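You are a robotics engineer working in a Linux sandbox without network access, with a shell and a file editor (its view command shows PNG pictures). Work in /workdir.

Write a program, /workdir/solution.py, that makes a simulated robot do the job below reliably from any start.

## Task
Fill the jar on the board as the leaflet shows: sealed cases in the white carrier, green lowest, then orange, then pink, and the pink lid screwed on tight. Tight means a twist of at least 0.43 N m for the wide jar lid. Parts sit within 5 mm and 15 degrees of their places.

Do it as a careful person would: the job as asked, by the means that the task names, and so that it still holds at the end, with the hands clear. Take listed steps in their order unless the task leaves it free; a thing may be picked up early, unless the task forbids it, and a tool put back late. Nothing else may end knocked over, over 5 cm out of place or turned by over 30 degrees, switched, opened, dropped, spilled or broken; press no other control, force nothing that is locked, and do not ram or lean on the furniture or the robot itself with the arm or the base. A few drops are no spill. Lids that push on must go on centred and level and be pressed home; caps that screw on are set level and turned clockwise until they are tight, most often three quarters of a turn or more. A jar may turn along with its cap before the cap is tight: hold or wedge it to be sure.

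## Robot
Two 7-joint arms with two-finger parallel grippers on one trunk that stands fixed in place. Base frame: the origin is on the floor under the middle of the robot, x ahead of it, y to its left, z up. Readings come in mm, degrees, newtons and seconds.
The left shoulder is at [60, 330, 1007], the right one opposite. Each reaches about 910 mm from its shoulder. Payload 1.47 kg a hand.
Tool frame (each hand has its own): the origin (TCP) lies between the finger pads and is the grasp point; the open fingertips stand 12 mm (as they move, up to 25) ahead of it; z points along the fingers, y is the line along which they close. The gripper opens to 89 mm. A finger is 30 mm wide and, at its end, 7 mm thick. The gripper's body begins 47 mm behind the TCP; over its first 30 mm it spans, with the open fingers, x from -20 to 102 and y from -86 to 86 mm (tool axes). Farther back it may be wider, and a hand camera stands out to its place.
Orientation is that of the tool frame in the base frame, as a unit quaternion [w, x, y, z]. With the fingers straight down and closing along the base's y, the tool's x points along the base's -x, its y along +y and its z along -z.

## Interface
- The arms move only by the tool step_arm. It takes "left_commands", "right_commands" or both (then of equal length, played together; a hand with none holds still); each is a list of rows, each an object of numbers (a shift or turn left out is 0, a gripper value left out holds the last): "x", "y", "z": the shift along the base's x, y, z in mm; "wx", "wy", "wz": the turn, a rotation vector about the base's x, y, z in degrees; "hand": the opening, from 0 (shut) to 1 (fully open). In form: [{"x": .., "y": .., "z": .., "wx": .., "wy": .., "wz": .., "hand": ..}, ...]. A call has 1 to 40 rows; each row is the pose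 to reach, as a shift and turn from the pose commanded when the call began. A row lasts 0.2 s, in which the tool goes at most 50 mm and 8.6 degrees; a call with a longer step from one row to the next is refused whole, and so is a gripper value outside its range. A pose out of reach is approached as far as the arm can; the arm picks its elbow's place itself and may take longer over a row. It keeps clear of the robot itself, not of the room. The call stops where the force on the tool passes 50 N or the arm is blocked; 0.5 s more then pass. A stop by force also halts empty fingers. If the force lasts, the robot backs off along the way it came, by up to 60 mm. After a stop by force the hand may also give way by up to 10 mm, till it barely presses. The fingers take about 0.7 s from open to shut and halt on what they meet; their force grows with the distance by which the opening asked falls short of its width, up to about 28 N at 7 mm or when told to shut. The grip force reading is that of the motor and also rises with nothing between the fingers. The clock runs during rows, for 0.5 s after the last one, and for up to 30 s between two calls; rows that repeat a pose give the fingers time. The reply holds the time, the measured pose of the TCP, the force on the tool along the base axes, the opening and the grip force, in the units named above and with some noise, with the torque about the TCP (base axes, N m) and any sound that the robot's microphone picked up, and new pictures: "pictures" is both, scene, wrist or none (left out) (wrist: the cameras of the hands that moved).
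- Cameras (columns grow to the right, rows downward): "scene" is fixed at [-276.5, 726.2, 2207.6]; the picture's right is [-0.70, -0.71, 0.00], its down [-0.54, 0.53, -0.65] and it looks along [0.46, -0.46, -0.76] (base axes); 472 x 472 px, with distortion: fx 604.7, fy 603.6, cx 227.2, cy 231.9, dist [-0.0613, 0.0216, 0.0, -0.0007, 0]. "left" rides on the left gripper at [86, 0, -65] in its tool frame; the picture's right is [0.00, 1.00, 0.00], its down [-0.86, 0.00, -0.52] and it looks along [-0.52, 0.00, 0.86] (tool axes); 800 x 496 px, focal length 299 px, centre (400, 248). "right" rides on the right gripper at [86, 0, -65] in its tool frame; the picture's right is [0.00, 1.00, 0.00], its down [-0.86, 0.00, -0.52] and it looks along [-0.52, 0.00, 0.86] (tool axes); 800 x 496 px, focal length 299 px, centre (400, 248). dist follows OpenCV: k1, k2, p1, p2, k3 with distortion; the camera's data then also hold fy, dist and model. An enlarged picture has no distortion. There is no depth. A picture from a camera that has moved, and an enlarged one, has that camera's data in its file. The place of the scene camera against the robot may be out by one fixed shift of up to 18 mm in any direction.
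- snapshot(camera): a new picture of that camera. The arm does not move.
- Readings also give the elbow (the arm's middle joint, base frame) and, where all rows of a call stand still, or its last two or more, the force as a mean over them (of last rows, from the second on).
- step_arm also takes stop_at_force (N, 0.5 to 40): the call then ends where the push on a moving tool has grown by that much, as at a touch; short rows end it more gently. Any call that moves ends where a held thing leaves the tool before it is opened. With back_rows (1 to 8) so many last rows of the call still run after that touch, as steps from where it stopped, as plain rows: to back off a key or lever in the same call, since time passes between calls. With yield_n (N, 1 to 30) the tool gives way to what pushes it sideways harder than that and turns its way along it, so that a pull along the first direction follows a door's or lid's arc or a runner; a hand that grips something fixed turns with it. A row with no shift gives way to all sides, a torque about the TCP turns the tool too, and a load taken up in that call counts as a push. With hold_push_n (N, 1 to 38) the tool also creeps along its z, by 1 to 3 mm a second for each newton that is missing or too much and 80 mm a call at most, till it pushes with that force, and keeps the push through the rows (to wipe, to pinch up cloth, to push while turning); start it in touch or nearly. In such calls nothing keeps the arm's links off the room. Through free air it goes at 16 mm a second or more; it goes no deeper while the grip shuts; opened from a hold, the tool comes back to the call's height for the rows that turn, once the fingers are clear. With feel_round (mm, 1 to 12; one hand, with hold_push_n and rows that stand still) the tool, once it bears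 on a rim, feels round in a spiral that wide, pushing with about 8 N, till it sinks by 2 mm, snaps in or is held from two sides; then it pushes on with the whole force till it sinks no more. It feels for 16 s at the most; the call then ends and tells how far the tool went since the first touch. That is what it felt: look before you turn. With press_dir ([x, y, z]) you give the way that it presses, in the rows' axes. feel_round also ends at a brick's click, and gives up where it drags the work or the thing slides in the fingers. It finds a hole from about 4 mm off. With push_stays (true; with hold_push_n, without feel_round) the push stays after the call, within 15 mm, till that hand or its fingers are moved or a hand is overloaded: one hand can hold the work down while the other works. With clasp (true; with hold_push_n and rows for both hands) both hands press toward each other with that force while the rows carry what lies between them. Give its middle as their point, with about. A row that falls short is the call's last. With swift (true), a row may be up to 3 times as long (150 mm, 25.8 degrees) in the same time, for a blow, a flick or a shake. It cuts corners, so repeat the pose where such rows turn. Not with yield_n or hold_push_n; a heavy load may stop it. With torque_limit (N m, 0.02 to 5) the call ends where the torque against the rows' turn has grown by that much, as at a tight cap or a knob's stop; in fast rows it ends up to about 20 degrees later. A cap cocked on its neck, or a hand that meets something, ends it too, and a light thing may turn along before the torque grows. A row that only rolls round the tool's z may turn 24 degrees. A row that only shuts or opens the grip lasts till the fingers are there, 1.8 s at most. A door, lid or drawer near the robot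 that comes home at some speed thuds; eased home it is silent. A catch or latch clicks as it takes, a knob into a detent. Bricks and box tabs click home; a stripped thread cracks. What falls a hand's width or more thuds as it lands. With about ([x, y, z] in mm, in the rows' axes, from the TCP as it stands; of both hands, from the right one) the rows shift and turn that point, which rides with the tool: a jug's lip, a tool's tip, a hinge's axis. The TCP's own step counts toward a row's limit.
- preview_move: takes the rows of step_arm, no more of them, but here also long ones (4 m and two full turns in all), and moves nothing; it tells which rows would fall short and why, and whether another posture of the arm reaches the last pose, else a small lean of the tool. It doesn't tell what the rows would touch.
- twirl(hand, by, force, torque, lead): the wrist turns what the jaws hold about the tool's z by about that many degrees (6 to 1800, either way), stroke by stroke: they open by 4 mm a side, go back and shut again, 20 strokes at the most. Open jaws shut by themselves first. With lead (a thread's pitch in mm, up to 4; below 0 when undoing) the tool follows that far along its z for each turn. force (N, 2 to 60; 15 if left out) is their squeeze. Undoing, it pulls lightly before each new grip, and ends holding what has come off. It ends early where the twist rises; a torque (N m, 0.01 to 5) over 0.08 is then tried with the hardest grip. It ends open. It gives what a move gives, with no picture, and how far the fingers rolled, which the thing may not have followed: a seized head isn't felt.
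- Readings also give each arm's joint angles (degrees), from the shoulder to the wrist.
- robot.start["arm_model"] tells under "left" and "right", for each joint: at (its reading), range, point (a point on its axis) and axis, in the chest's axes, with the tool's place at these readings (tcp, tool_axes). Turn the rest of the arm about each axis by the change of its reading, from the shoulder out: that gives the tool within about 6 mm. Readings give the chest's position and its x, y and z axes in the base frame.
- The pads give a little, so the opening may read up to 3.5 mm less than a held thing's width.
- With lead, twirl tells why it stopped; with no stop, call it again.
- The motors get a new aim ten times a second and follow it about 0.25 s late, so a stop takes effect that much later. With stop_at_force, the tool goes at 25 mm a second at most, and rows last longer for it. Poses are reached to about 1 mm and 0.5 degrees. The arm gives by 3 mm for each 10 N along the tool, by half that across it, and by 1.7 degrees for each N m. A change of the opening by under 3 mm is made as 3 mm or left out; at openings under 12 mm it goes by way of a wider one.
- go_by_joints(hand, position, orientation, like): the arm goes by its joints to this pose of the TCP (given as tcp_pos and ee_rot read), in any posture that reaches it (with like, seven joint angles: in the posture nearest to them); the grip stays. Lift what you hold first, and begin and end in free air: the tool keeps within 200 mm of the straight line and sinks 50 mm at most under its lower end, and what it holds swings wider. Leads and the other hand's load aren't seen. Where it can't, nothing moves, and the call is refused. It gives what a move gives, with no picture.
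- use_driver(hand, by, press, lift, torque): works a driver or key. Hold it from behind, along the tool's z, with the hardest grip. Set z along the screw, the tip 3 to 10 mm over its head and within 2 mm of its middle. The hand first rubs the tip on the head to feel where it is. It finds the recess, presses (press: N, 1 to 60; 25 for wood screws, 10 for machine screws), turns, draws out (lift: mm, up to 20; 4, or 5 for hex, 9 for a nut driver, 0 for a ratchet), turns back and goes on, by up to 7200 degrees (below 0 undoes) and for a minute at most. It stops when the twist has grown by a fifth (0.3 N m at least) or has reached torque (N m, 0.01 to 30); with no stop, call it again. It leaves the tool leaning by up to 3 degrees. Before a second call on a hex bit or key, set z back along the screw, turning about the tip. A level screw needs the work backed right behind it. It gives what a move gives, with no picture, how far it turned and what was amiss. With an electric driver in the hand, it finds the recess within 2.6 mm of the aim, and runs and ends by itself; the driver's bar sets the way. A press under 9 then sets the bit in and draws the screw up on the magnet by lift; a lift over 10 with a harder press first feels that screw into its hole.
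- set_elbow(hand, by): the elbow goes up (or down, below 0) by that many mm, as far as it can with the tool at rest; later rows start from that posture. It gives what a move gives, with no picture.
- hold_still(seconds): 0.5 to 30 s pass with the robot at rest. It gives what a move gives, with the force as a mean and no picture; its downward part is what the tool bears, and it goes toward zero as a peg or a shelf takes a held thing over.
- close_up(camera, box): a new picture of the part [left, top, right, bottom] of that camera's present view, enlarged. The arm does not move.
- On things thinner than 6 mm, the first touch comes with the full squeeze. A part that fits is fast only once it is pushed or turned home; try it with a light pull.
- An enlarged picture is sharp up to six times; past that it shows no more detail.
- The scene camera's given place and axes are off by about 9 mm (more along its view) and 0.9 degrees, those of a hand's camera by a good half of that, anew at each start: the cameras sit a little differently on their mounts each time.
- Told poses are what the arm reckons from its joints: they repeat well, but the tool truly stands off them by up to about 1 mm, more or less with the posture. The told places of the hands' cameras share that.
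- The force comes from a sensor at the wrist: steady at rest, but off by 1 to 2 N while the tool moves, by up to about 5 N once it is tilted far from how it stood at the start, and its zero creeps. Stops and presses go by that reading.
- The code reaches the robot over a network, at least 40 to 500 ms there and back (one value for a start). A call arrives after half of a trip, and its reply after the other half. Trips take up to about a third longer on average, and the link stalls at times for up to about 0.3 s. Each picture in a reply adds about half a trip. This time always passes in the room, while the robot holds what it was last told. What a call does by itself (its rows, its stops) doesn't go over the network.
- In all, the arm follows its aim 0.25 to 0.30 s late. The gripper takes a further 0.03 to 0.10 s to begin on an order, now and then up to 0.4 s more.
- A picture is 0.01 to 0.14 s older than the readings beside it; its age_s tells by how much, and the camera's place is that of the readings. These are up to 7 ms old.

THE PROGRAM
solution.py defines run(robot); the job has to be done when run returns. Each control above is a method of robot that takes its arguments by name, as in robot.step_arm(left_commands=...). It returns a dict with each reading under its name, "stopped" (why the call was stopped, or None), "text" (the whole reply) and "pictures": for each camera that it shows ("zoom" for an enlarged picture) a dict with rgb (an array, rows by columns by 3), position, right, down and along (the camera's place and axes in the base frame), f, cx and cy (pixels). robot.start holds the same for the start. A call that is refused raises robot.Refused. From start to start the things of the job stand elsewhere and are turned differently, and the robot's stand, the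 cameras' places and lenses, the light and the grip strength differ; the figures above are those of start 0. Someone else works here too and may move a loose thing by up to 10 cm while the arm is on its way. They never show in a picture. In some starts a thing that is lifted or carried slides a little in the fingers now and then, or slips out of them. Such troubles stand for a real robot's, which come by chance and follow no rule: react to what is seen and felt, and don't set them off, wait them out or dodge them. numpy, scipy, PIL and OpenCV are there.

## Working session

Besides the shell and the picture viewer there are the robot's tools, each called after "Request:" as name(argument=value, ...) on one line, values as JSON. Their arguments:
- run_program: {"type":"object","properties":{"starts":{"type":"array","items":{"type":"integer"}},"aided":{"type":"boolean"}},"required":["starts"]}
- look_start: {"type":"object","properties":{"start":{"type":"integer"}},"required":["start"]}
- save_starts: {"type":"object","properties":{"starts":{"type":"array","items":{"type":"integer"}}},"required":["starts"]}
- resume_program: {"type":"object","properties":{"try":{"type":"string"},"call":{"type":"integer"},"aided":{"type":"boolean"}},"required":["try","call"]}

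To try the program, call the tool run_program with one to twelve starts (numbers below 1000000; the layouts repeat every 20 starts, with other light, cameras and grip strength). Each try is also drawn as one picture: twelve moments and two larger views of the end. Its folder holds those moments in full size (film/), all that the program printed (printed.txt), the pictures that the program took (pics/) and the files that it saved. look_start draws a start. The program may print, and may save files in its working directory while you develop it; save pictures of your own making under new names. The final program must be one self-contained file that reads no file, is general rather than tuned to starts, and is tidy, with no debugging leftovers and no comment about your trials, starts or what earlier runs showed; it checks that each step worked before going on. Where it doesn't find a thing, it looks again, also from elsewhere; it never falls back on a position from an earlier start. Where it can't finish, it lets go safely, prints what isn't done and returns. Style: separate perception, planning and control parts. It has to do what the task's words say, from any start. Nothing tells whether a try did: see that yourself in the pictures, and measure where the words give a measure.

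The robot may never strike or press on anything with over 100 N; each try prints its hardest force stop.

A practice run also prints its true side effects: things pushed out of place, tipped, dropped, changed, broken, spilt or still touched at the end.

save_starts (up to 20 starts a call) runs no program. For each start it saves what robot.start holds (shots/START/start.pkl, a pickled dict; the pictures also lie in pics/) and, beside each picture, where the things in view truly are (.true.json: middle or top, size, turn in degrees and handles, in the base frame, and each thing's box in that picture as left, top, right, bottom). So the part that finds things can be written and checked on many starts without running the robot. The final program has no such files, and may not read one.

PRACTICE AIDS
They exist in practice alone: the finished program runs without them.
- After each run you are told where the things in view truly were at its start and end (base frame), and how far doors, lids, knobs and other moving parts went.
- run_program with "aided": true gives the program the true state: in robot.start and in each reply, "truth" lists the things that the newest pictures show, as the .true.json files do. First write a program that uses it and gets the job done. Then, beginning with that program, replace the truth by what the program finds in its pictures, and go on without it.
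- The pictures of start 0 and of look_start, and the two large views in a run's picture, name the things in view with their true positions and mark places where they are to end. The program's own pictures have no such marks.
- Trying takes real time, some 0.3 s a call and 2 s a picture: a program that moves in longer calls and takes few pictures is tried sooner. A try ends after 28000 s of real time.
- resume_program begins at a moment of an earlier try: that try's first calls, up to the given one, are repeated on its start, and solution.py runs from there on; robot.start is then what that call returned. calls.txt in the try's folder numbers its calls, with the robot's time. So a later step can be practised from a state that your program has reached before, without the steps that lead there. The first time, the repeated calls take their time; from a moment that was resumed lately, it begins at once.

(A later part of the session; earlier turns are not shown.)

```bash
cd /workdir; cat src/d_calib.py src/i_plan.py; cat /tmp/bias.py
```

```text
# =====================================================================================
# Perception: where a hand's camera truly sits
# =====================================================================================

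NOMINAL_MOUNT = Pose([86.3, 0.0, -64.8], turn([0, -31.15, 0]) @ turn([0, 0, 90]))

# Edges of a fully open finger as its camera sees them, in the tool frame: ends, points, way out.
FINGER_EDGES = (
    ((8.0, 44.7, 11.3), (-11.0, 44.7, 11.3), 12, (0, -1, 0.3)),
    ((-15.0, 44.53, 6.0), (-15.0, 44.52, -22.0), 16, (-0.3, -1, 0)),
    ((15.15, 51.85, 9.0), (15.15, 51.88, 1.6), 8, (0.3, 1, 0)),
    ((7.65, 58.4, -1.0), (7.65, 58.49, -17.5), 12, (0.3, 1, 0)),
    ((14.45, 48.0, 11.12), (14.45, 50.8, 11.12), 4, (1, 0, 1)),
)


def measure_mount(pictures):
    """The camera's pose in the tool frame, from the outline of the open fingers in its pictures."""
    views = [View(picture, NOMINAL_MOUNT) for picture in pictures]
    outline = joined(line(np.multiply(a, mirror), np.multiply(b, mirror), count, np.multiply(out, mirror), BRIGHTER)
                     for mirror in ((1, 1, 1), (1, -1, 1)) for a, b, count, out in FINGER_EDGES)
    normals = project_outline(views[0], Pose(), outline)[1]
    shift = np.zeros(3)
    for across, along, step, gap in ((18, 40, 1.5, 4), (2, 3, 0.5, 2)):
        shifts = shift + grid(span(across, step), span(across, step), span(along, 1.5 * step)) @ NOMINAL_MOUNT.R.T
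        pixels = views[0].project(outline.points + shifts[:, None])
        score = 0
        for view in views:
            grey = cv2.GaussianBlur(view.log.mean(2), (0, 0), 1.0)
            rise = sample(grey, pixels + gap * normals) - sample(grey, pixels - gap * normals)
            score = score + np.clip(rise, -0.7, 0.7).mean(1)
        shift = shifts[np.argmax(score)]
    fit = fit_outline(views, lambda view, pose: outline, Pose(shift), [6, 6, 8, 1.2, 1.2, 1.2],
                      [1.5, 1.0, 0.7, 0.5], faint=0.15, tolerance=0.2)
    return Fit(fit.pose.inverse() * NOMINAL_MOUNT, fit.support)
# =====================================================================================
# Planning: grips and moves
# =====================================================================================

SIDES = {"left": 1, "right": -1}
STAND_OFF = 30.0      # from where the fingers go straight at a thing
HOVER = 165.0         # height of the TCP over the board in travel
RELEASE = 76.0        # lowest height of the TCP over a bay: below it the fingers' links meet the jar's rim
GRIP_INSET = 4.0      # the fingers hold a case this far behind its middle, to pass the carrier's pins
PRESS_OPENING = 12.5  # of the fingers when their tips turn a case
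DRAG_RADIUS = 92.0    # how far from the carrier's axis a stray case is drawn


def grip_at(part, tip, camera_side, pitch=0.0):
    """The tool in a part's frame: fingertips at `tip`, pitched about the line along which they close."""
    R = turn([0, 0, camera_side + 180]) @ DOWN @ turn([0, pitch, 0])
    return Pose(tip, R).backed(fingertip(part.width))


def overhang(part, grip):
    """How far a held part reaches beyond the TCP."""
    return grip.local(part.wires)[:, 2].max()


def upright(tool):
    """The tool at the same place, with its fingers straight down."""
    return Pose(tool.p, Pose(R=tool.R @ DOWN).levelled().R @ DOWN)


def slant(tool):
    """The angle between the fingers and straight down."""
    return 180.0 - tool.tilt


# Grips with which a case can go into a bay, best first, and those that only serve to lay it better.
BAY_GRIPS = [grip_at(CASE, [-GRIP_INSET, 0, CASE_HEIGHT / 2 - depth], side, pitch)
             for pitch in (0, 5, -5) for side in (0, 180) for depth in (10, 7)]
CASE_GRIPS = [grip_at(CASE, [0, 0, 0], side, pitch).backed(back)
              for back in (1, 4, 7) for side in range(0, 360, 90) for pitch in range(-180, 180, 15)]
CASE_SIDEWAYS = [turn(90 * heading(side)) for side in range(0, 360, 90)]
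CASE_LAYS = [np.eye(3), DOWN] + CASE_SIDEWAYS
KNOB_GRIPS = {kind: [grip_at(PARTS[kind], height * UP, side) for side in range(0, 360, 15)]
              for kind, height in (("carrier", CARRIER_HEIGHT - 17), ("lid", LID_SKIRT + 7))}
# Ways to pinch a case in a tight place: the turn that brings the pinched faces to y, and their flat stretch.
SIDE_FACE, BROAD_FACE = grid(span(10, 2), [0], span(6, 2)), grid(span(13, 2), [0], span(13, 2))
PINCHES = [(replace(CASE, width=width, opening=width + 4.5), turn(R), face)
           for width, R, face in ((CASE_WIDTH, (0, 0, 0), SIDE_FACE), (CASE_WIDTH, (0, 0, 90), SIDE_FACE),
                                  (CASE_HEIGHT, (90, 0, 0), BROAD_FACE))]


@dataclass
class Move:
    """An arm takes a thing with a grip and brings it to a pose."""
    arm: str
    thing: Thing
    grip: Pose
    goal: Pose
    bay: int = None


@dataclass
class Stroke:
    """An arm comes down from a hover, sets its fingertips on a case at the start and pushes it to the end."""
    arm: str
    opening: float
    hover: Pose
    start: Pose
    end: Pose


@functools.lru_cache(maxsize=None)
def hand_wires(opening):
    fingers = [solid.wires() for solid in finger_solids(opening)]
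    return np.concatenate(fingers + [solid.wires(10) for solid in HAND_BODY])


def pinches(case, obstacles, margin):
    """Grips on any part of a case with which the fingers miss the obstacle points, each with its merit."""
    shifts = span(22, 1.0)[:, None]
    for (part, flip, face), side, pitch in itertools.product(PINCHES, (0, 180), range(0, 360, 10)):
        R = turn([0, 0, side]) @ turn([0, pitch, 0])
        frame = case.pose * Pose(R=flip @ R)
        if slant(frame) > 60:
            continue
        x, y, z = frame.local(obstacles).T
        depth = np.full(len(shifts), 4.0 - fingertip(part.opening))
        for low, high in (solid.bounds for solid in finger_solids(part.opening)[:2]):
            beside = (np.abs(y) > low[1] - margin) & (np.abs(y) < high[1] + margin)
            ahead = np.where(np.abs(x[beside] - shifts) < high[0] + margin, z[beside], np.inf)
            depth = np.minimum(depth, ahead.min(1, initial=np.inf) - high[2] - margin)
        x, _, z = (face @ R).T
        area = 4.0 * ((np.abs(x - shifts) < 14) & (z < depth[:, None] + fingertip(part.opening) - 1.5)).sum(1)
        best = np.argmax(np.minimum(area, 160) - np.abs(shifts[:, 0]))
        if area[best] >= 24:
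            grip = Pose(flip @ R @ [shifts[best, 0], 0, depth[best]], flip @ R)
            yield min(area[best], 100) + 20 * margin - 0.5 * slant(frame), replace(case, part=part), grip


class Planner:
    def __init__(self, scene, chains):
        self.scene, self.chains = scene, chains
        self.failed = []  # (arm, pose of the tool) that could not be reached in spite of the plan
        self.columns = [(spindle([(65, -400), (65, 60)], 12), Pose(chain.shoulder)) for chain in chains.values()]

    def clear(self, tools, points, margin, but=None):
        """Whether points that ride with the tool keep clear of everything in all these poses."""
        obstacles = [(solid, self.scene.board) for solid in [TABLE, BOARD_SLAB, JAR_BODY] + CHOCKS + FITTINGS]
        things = [thing for thing in self.scene.loose + [self.scene.lid] if thing and thing is not but]
        obstacles += self.columns + [pair for thing in things for pair in self.scene.solids(thing)]
        cloud = np.concatenate([tool.apply(points) for tool in tools])
        return not any(solid.holds(where.local(cloud), margin).any() for solid, where in obstacles)

    def travel_height(self, hang):
        """The height of the TCP at which what hangs this far below it passes over the jar."""
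        return self.scene.board.p[2] + max(HOVER, JAR_HEIGHT + 18 + hang)

    def raised(self, arm, tool, hang=0.0, most_lean=14):
        """The tool at the height of travel, or None."""
        tool = tool.at_height(self.travel_height(hang))
        return self.chains[arm].leaned_in(tool, tool.backed(-hang).p, most_lean)

    def ways_up(self, arm, tool, hang):
        """Ways up to the height of travel: back along the fingers, straight up, or up and away from the robot."""
        height = self.travel_height(hang)
        step = min(STAND_OFF, height - tool.p[2] - 5)
        clears = [tool.backed(step), tool.shifted(step * UP), tool.shifted([step, 0, step])] if step > 0 else []
        tops = [self.raised(arm, upright(clear) if slant(clear) > 8 else clear, hang) for clear in clears]
        return [(clear, top or clear.at_height(height)) for clear, top in zip(clears, tops)]

    def hover(self, arm, part, grip, pose, most_lean=14):
        """The upright tool over a part's pose, high enough to carry the part over the jar, or None."""
        tips = (pose * grip).backed(-fingertip(part.width))
        return self.raised(arm, upright(tips), overhang(part, grip), most_lean)

    def reaches(self, arm, tool, hover):
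        """Whether the arm reaches both poses without unwinding its wrist between them."""
        if hover is None:
            return False
        low, high = self.chains[arm].solve(tool), self.chains[arm].solve(hover)
        return low is not None and abs(low[6] - high[6]) < 90

    @contextlib.contextmanager
    def trying(self, arm, tool):
        """If what is done within fails, this pose of the tool is shunned from then on."""
        try:
            yield
        except Exception:
            self.failed.append((arm, tool))
            raise

    def has_failed(self, arm, tool):
        return any(name == arm and tool.near(other, 30, 20) for name, other in self.failed)

    def has_room(self, thing, tool, margin):
        """Whether the open fingers can go straight at a thing till the tool has this pose."""
        return self.clear(tool.backed(STAND_OFF).way_to(tool, 3), hand_wires(thing.part.opening), margin, but=thing)

    def can_take(self, arm, thing, grip, pose, margin=2.5):
        """Whether the arm can take the thing from this pose with this grip, or leave it there."""
        tool = pose * grip
        if slant(tool) > 62 or self.has_failed(arm, tool) or not self.has_room(thing, tool, margin):
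            return False
        hover = self.hover(arm, thing.part, grip, pose)
        points = np.r_[hand_wires(thing.part.opening), grip.local(thing.part.wires)]
        return (self.reaches(arm, tool, hover)
                and self.clear([hover] + hover.way_to(tool.backed(STAND_OFF), 5)[:-1], points, margin, but=thing))

    def over_mouth(self, arm, part, grip, seat):
        """The tool when the part is just above the jar's rim, straight over its seat."""
        bottom = self.scene.board.p[2] + JAR_HEIGHT + 5
        above = seat.at_height(bottom - part.wires[:, 2].min())
        return self.chains[arm].leaned_in(above * grip, above.at_height(bottom).p, 6) or above * grip

    def in_bay(self, grip, seat):
        """The tool when it lets a case go: at its seat, or as near as the jar's mouth allows."""
        tool = seat.shifted(0.7 * UP) * grip
        return tool.at_height(max(tool.p[2], self.scene.board.p[2] + RELEASE))

    def can_fill(self, arm, grip, seat):
        return self.reaches(arm, self.in_bay(grip, seat), self.hover(arm, CASE, grip, seat, 10))

    def suits_bay(self, grip):
        """Whether a case that is held like this can go in without the fingers meeting the carrier."""
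        tip = grip.backed(-fingertip(CASE_WIDTH)).p
        return slant(grip) < 8 and abs(tip[0] + GRIP_INSET + 0.5) < 3 and tip[2] < CASE_HEIGHT / 2 - 3.5

    def packing(self, cases, poses, bays, arms, layer):
        """A move that takes one of the cases from its pose straight into one of the bays, or None."""
        fills = functools.lru_cache(None)(lambda arm, grip, bay: self.can_fill(arm, grip, self.scene.seat(layer, bay)))
        for grips, margin in ((BAY_GRIPS[:4], 5.0), (BAY_GRIPS, 2.5)):
            for arm, grip, (case, pose) in itertools.product(arms, grips, zip(cases, poses)):
                open_bays = [bay for bay in bays if fills(arm, grip, bay)]
                if open_bays and self.can_take(arm, case, grip, pose, margin):
                    return Move(arm, case, grip, self.scene.seat(layer, open_bays[0]), open_bays[0])
        return None

    def free_spots(self, thing):
        """Places on the board with room round them for the thing, those in front of the jar first."""
        room = thing.part.footprint + 12
        spots = grid(np.arange(BOARD_X[0] + room, BOARD_X[1] - room, 20), span(BOARD_Y[1] - room - 10, 20), [0])
        disc = grid(span(room, 6), span(room, 6), [6])
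        disc = disc[np.linalg.norm(disc[:, :2], axis=1) <= room]
        for spot in sorted(spots, key=lambda spot: np.linalg.norm(spot - [-140, 0, 0])):
            place = self.scene.board.apply(spot)
            if np.linalg.norm(spot) > JAR_RADIUS + 65 and self.clear([Pose(place)], disc, 3, but=thing):
                yield place

    def places(self, thing, turns, spots):
        """Poses in which the thing, turned by one of the turns, would lie on one of so many free spots."""
        for place in itertools.islice(self.free_spots(thing), spots):
            for R, yaw in itertools.product(turns, range(0, 360, 30)):
                height = -(thing.part.solids[0].corners @ R.T)[:, 2].min()
                yield Pose(place + height * UP, turn([0, 0, yaw]) @ R)

    def rests(self, arm, thing, grip, turns, spots=4):
        """Those of the places in which the arm can leave the thing."""
        return (pose for pose in self.places(thing, turns, spots) if self.can_take(arm, thing, grip, pose))

    def laying(self, case, pose, turns, arms, good):
        """A move that takes a case from a pose and lays it, turned by one of the turns, in a good one; or None."""
        worst = {grip: max(slant(pose * grip), min(slant(Pose(R=R) * grip) for R in turns)) for grip in CASE_GRIPS}
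        grips = sorted((grip for grip in CASE_GRIPS if worst[grip] < 62), key=lambda grip: round(worst[grip] / 10))
        moves = (Move(arm, case, grip, rest) for grip, arm in itertools.product(grips, arms)
                 if self.can_take(arm, case, grip, pose) for rest in self.rests(arm, case, grip, turns))
        return next((move for move in itertools.islice(moves, 40) if good(case, move.goal)), None)

    def case_move(self, cases, layer, arms):
        """A move that packs one of the cases or else lays one so that fewer moves are left to do it; or None."""
        bays = [bay for bay in BAYS if (layer, bay) not in self.scene.packed]

        def packing(case, pose):
            return self.packing([case], [pose], bays, arms, layer)

        def righting(case, pose):
            if pose.tilt > 125:
                return self.laying(case, pose, CASE_SIDEWAYS, arms, righting)
            return self.laying(case, pose, [np.eye(3)], arms, packing)

        def moving(case, pose):
            return self.laying(case, pose, [max(CASE_LAYS, key=lambda R: R[2] @ pose.R[2])], arms, righting)

        if not any(self.can_fill(arm, grip, self.scene.seat(layer, bay))
                   for arm, grip, bay in itertools.product(arms, BAY_GRIPS, bays)):
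            return None
        move = self.packing(cases, [case.pose for case in cases], bays, arms, layer)
        for way, case in itertools.product((righting, moving), cases):
            move = move or way(case, case.pose)
        return move

    def knob_grips(self, thing, arms):
        """Arms, grips on a thing's knob and leans allowed over the jar, the best first."""
        for most_lean, arm in itertools.product((0, 6), arms):
            homeward = unit((self.chains[arm].shoulder - thing.pose.p) * [1, 1, 0])
            for grip in sorted(KNOB_GRIPS[thing.kind], key=lambda grip: -(thing.pose * grip).R[:, 0] @ homeward):
                yield arm, grip, most_lean

    def knob_move(self, thing, goals, arms):
        """A move that brings the loose carrier or lid to one of the goals at the jar, or None."""
        for arm, grip, most_lean in self.knob_grips(thing, arms):
            if self.can_take(arm, thing, grip, thing.pose, 4.0):
                for goal in sorted(goals, key=lambda goal: abs(wrap(goal.yaw - thing.pose.yaw))):
                    if self.reaches(arm, goal * grip, self.hover(arm, thing.part, grip, goal, most_lean)):
                        return Move(arm, thing, grip, goal)
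        return None

    def holds(self, thing, arms):
        """Moves that take the carrier or the lid where it is at the jar, and leave it there."""
        for arm, grip, most_lean in self.knob_grips(thing, arms):
            tool, hover = thing.pose * grip, self.hover(arm, thing.part, grip, thing.pose, most_lean)
            if self.reaches(arm, tool, hover) and not self.has_failed(arm, tool):
                yield Move(arm, thing, grip, thing.pose)

    def lifting(self, focus, arms):
        """A move that stands the carrier on the board with room beside it toward a point of it, or None."""
        carrier, outward = self.scene.carrier, unit(focus * [1, 1, 0])
        holds = list(itertools.islice(self.holds(carrier, arms), 12))

        def merit(rest):
            beside = rest.apply(DRAG_RADIUS * outward + 25 * UP)
            return (self.scene.off_board(beside) < -30, rest.R @ outward @ unit(rest.p - self.scene.board.p) > -0.1,
                    self.clear([Pose(beside)], CASE.wires, 14))

        rests = sorted(self.places(carrier, [np.eye(3)], 8), key=merit, reverse=True)
        for rest, move in itertools.product(rests, holds):
            if self.can_take(move.arm, carrier, move.grip, rest):
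                return replace(move, goal=rest)
        return None

    def way_in(self, move):
        """The tool's poses on its way to a case on the carrier: over it, over the entry, at the entry, at the case."""
        tool, hover = move.thing.pose * move.grip, self.hover(move.arm, move.thing.part, move.grip, move.thing.pose)
        entry = tool.backed(3 * STAND_OFF)
        return hover and [hover, entry.at_height(max(entry.p[2], hover.p[2])), entry, tool]

    def can_unpack(self, move):
        """Whether the fingers get in to a case on the carrier, and out again with it."""
        way = self.way_in(move)
        if way is None or self.has_failed(move.arm, way[-1]):
            return False
        tools = [pose for a, b in zip(way, way[1:]) for pose in a.way_to(b, 10)]
        return (all(self.reaches(move.arm, pose, way[0]) for pose in way[1:])
                and self.clear(tools, move.grip.local(CASE.wires), -3.0)
                and self.clear(tools[:-4], hand_wires(move.thing.part.opening), 1.0)
                and self.clear(tools[-4:], hand_wires(move.thing.part.opening), -0.5))

    def unpacking(self, case, carrier, arms):
        """A move that takes a case off the carrier, which stands on the board, and lays it down; or None."""
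        floor = carrier.pose.apply(grid(span(90, 3), span(90, 3), [CARRIER_FLOOR]))
        points = np.concatenate([floor] + [at.apply(solid.wires(2.5)) for solid, at in self.scene.solids(carrier)])
        points = points[np.linalg.norm(points - case.pose.p, axis=1) < 65]
        options = [option for margin in (2.5, 1.5, 0.7, 0.0) for option in pinches(case, points, margin)]
        for (_, thing, grip), arm in itertools.product(sorted(options, key=lambda option: -option[0]), arms):
            if self.can_unpack(Move(arm, thing, grip, thing.pose)):
                turns = sorted(CASE_LAYS, key=lambda R: slant(Pose(R=R) * grip))[:2]
                for rest in self.rests(arm, thing, grip, turns):
                    return Move(arm, thing, grip, rest)
        return None

    def stroke(self, arms, opening, ends, margin, but=None):
        """The first stroke between a pair of the fingertips' poses that one of the arms can make, or None."""
        for tips, arm in itertools.product(ends, arms):
            start, end = (tip.backed(fingertip(opening)) for tip in tips)
            if self.has_failed(arm, start) or not self.clear([start], hand_wires(opening), margin, but):
                continue
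            hover = self.raised(arm, start, most_lean=0)
            if self.reaches(arm, start, hover) and self.reaches(arm, end, hover):
                tools = hover.way_to(start, 10) + start.way_to(end, 8) + end.backed(STAND_OFF).way_to(hover, 5)
                if self.clear(tools, hand_wires(opening), margin, but):
                    return Stroke(arm, opening, hover, start, end)
        return None

    def straightening(self, carrier, place, arms):
        """A stroke that brings a crooked case to its seat, or None."""
        seat, lying = case_seat(*place), self.scene.packed[place]
        error = wrap(lying.yaw - seat.yaw)
        start = carrier.pose * Pose.level(lying.at_height(seat.p[2]).p, seat.yaw + error / 2)
        end = carrier.pose * Pose.level(seat.p, seat.yaw - error / 2)
        tips = [Pose(CASE_HEIGHT / 2 * UP, turn([0, 0, side]) @ DOWN) for side in (180, 0)]
        return self.stroke(arms, PRESS_OPENING, [(start * tip, end * tip) for tip in tips], 3.0, but=carrier)

    def dragging(self, case, carrier, arms):
        """A stroke that draws a case out between two bays of the carrier and onto the board, or None."""
        corners = case.pose.apply(CASE_BODY.corners)
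        top = corners[corners[:, 2] > corners[:, 2].max() - 1.5].mean(0)
        side = bearing(case.pose.p - carrier.pose.p)
        gap = side - wrap(side - carrier.pose.yaw - 60, 120)
        shift = (carrier.pose.p + DRAG_RADIUS * heading(gap) - case.pose.p) * [1, 1, 0]
        aside = np.clip((carrier.pose.p - top) @ heading(gap + 90), -12, 12) * heading(gap + 90)
        tips = [Pose(top + out * heading(gap) + share * aside, turn([0, 0, gap + swivel]) @ DOWN)
                for out in (4, 8, 12) for share in (0.3, 1) for swivel in (180, 0, 90, 270)]
        ends = [(tip, tip.shifted(shift)) for tip in tips]
        return self.stroke(arms, 0, ends, 2.5) or self.stroke(arms, 0, ends, 0.5)

    def viewpoints(self, arm, point):
        """Poses of the tool from which its camera sees a point from four sides, in the order of the wrist's turn."""
        chain, poses = self.chains[arm], []
        for side in range(0, 360, 90):
            tool = Pose(point + 20 * heading(side), turn([0, 0, side + 180]) @ DOWN)
            poses.append(self.raised(arm, tool, most_lean=20))
        return sorted(filter(None, poses), key=lambda pose: chain.solve(pose)[6])

    def route(self, arm, joints, goal, points):
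        """Poses with their joint angles by which the arm gets to a goal through free air, or None."""
        chain = self.chains[arm]
        start, end = chain.forward(joints)[0], chain.solve(goal)
        if end is None:
            return None

        def free(a, b):
            return self.clear(chain.between(a, b, 24), points, 5.0)

        if free(joints, end):
            return [(goal, end)]
        for back, rise in ((60, 40), (120, 100), (200, 200)):
            middle = chain.solve(goal.shifted((start.p - goal.p) / 2 + [-back, 0, rise]))
            if middle is not None:
                for roll in ((joints[6] + end[6]) / 2, joints[6], end[6]):
                    via = np.r_[middle[:6], roll]
                    if free(joints, via) and free(via, end):
                        return [(chain.forward(via)[0], via), (goal, end)]
        return None
exec(open('/workdir/dev/data.py').read())
import re
np.set_printoptions(precision=1)
for d in sorted(glob.glob('/workdir/runs/040_start*')+glob.glob('/workdir/runs/035_start*')):
    R=replies(d); L=open(d+'/log.txt').read().split('\n'); obs=[]; seg=0
    for l in L:
        if 'touch' in l: 
            m=re.search(r'touch \[ *([-\d.]+) +([-\d.]+) +([-\d.]+)',l)
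            if obs and np.hypot(float(m[1])-obs[-1][3][0],float(m[2])-obs[-1][3][1])<60: seg+=1
        if 'Trouble' in l and 'slipped' in l: seg+=1
        m=re.match(r"\[ *(\d+).*fit \['carrier'\] sup ([\d.]+) \[(.*?)\] yaw (\S+)",l)
        if m and float(m[2])>0.5:
            n=int(m[1]); c,kw,r=R[n]
            if c!='close_up': continue
            T=told(list(r['pictures'].values())[0])*NOMINAL_MOUNT.inverse(); p=np.array(m[3].split(),float)
            if abs(p[2]-764.5)<2.5: obs.append((seg,kw['camera'],T.R[:2,:2],p))
    A=[];y=[]
    for a,b in zip(obs,obs[1:]):
        if a[0]==b[0]:
            row=np.zeros((2,6))
            for o,s in((b,1),(a,-1)):
                k=2*(o[1]=='right'); row[:,k:k+2]+=s*o[2]; row[:,4:6]+=s*np.eye(2)*(o[1]=='right')
            A.append(row); y.append((b[3]-a[3])[:2])
    A=np.concatenate(A); y=np.concatenate(y); x=np.linalg.solve(A.T@A+0.15*np.eye(6),A.T@y)
    print(d[-12:],len(y)//2,'rms %.2f -> %.2f'%(np.sqrt((y**2).mean()*2),np.sqrt(((y-A@x)**2).mean()*2)),'L',x[:2],'R',x[2:4],'R-L',x[4:],''.join(o[1][0] for o in obs))
```

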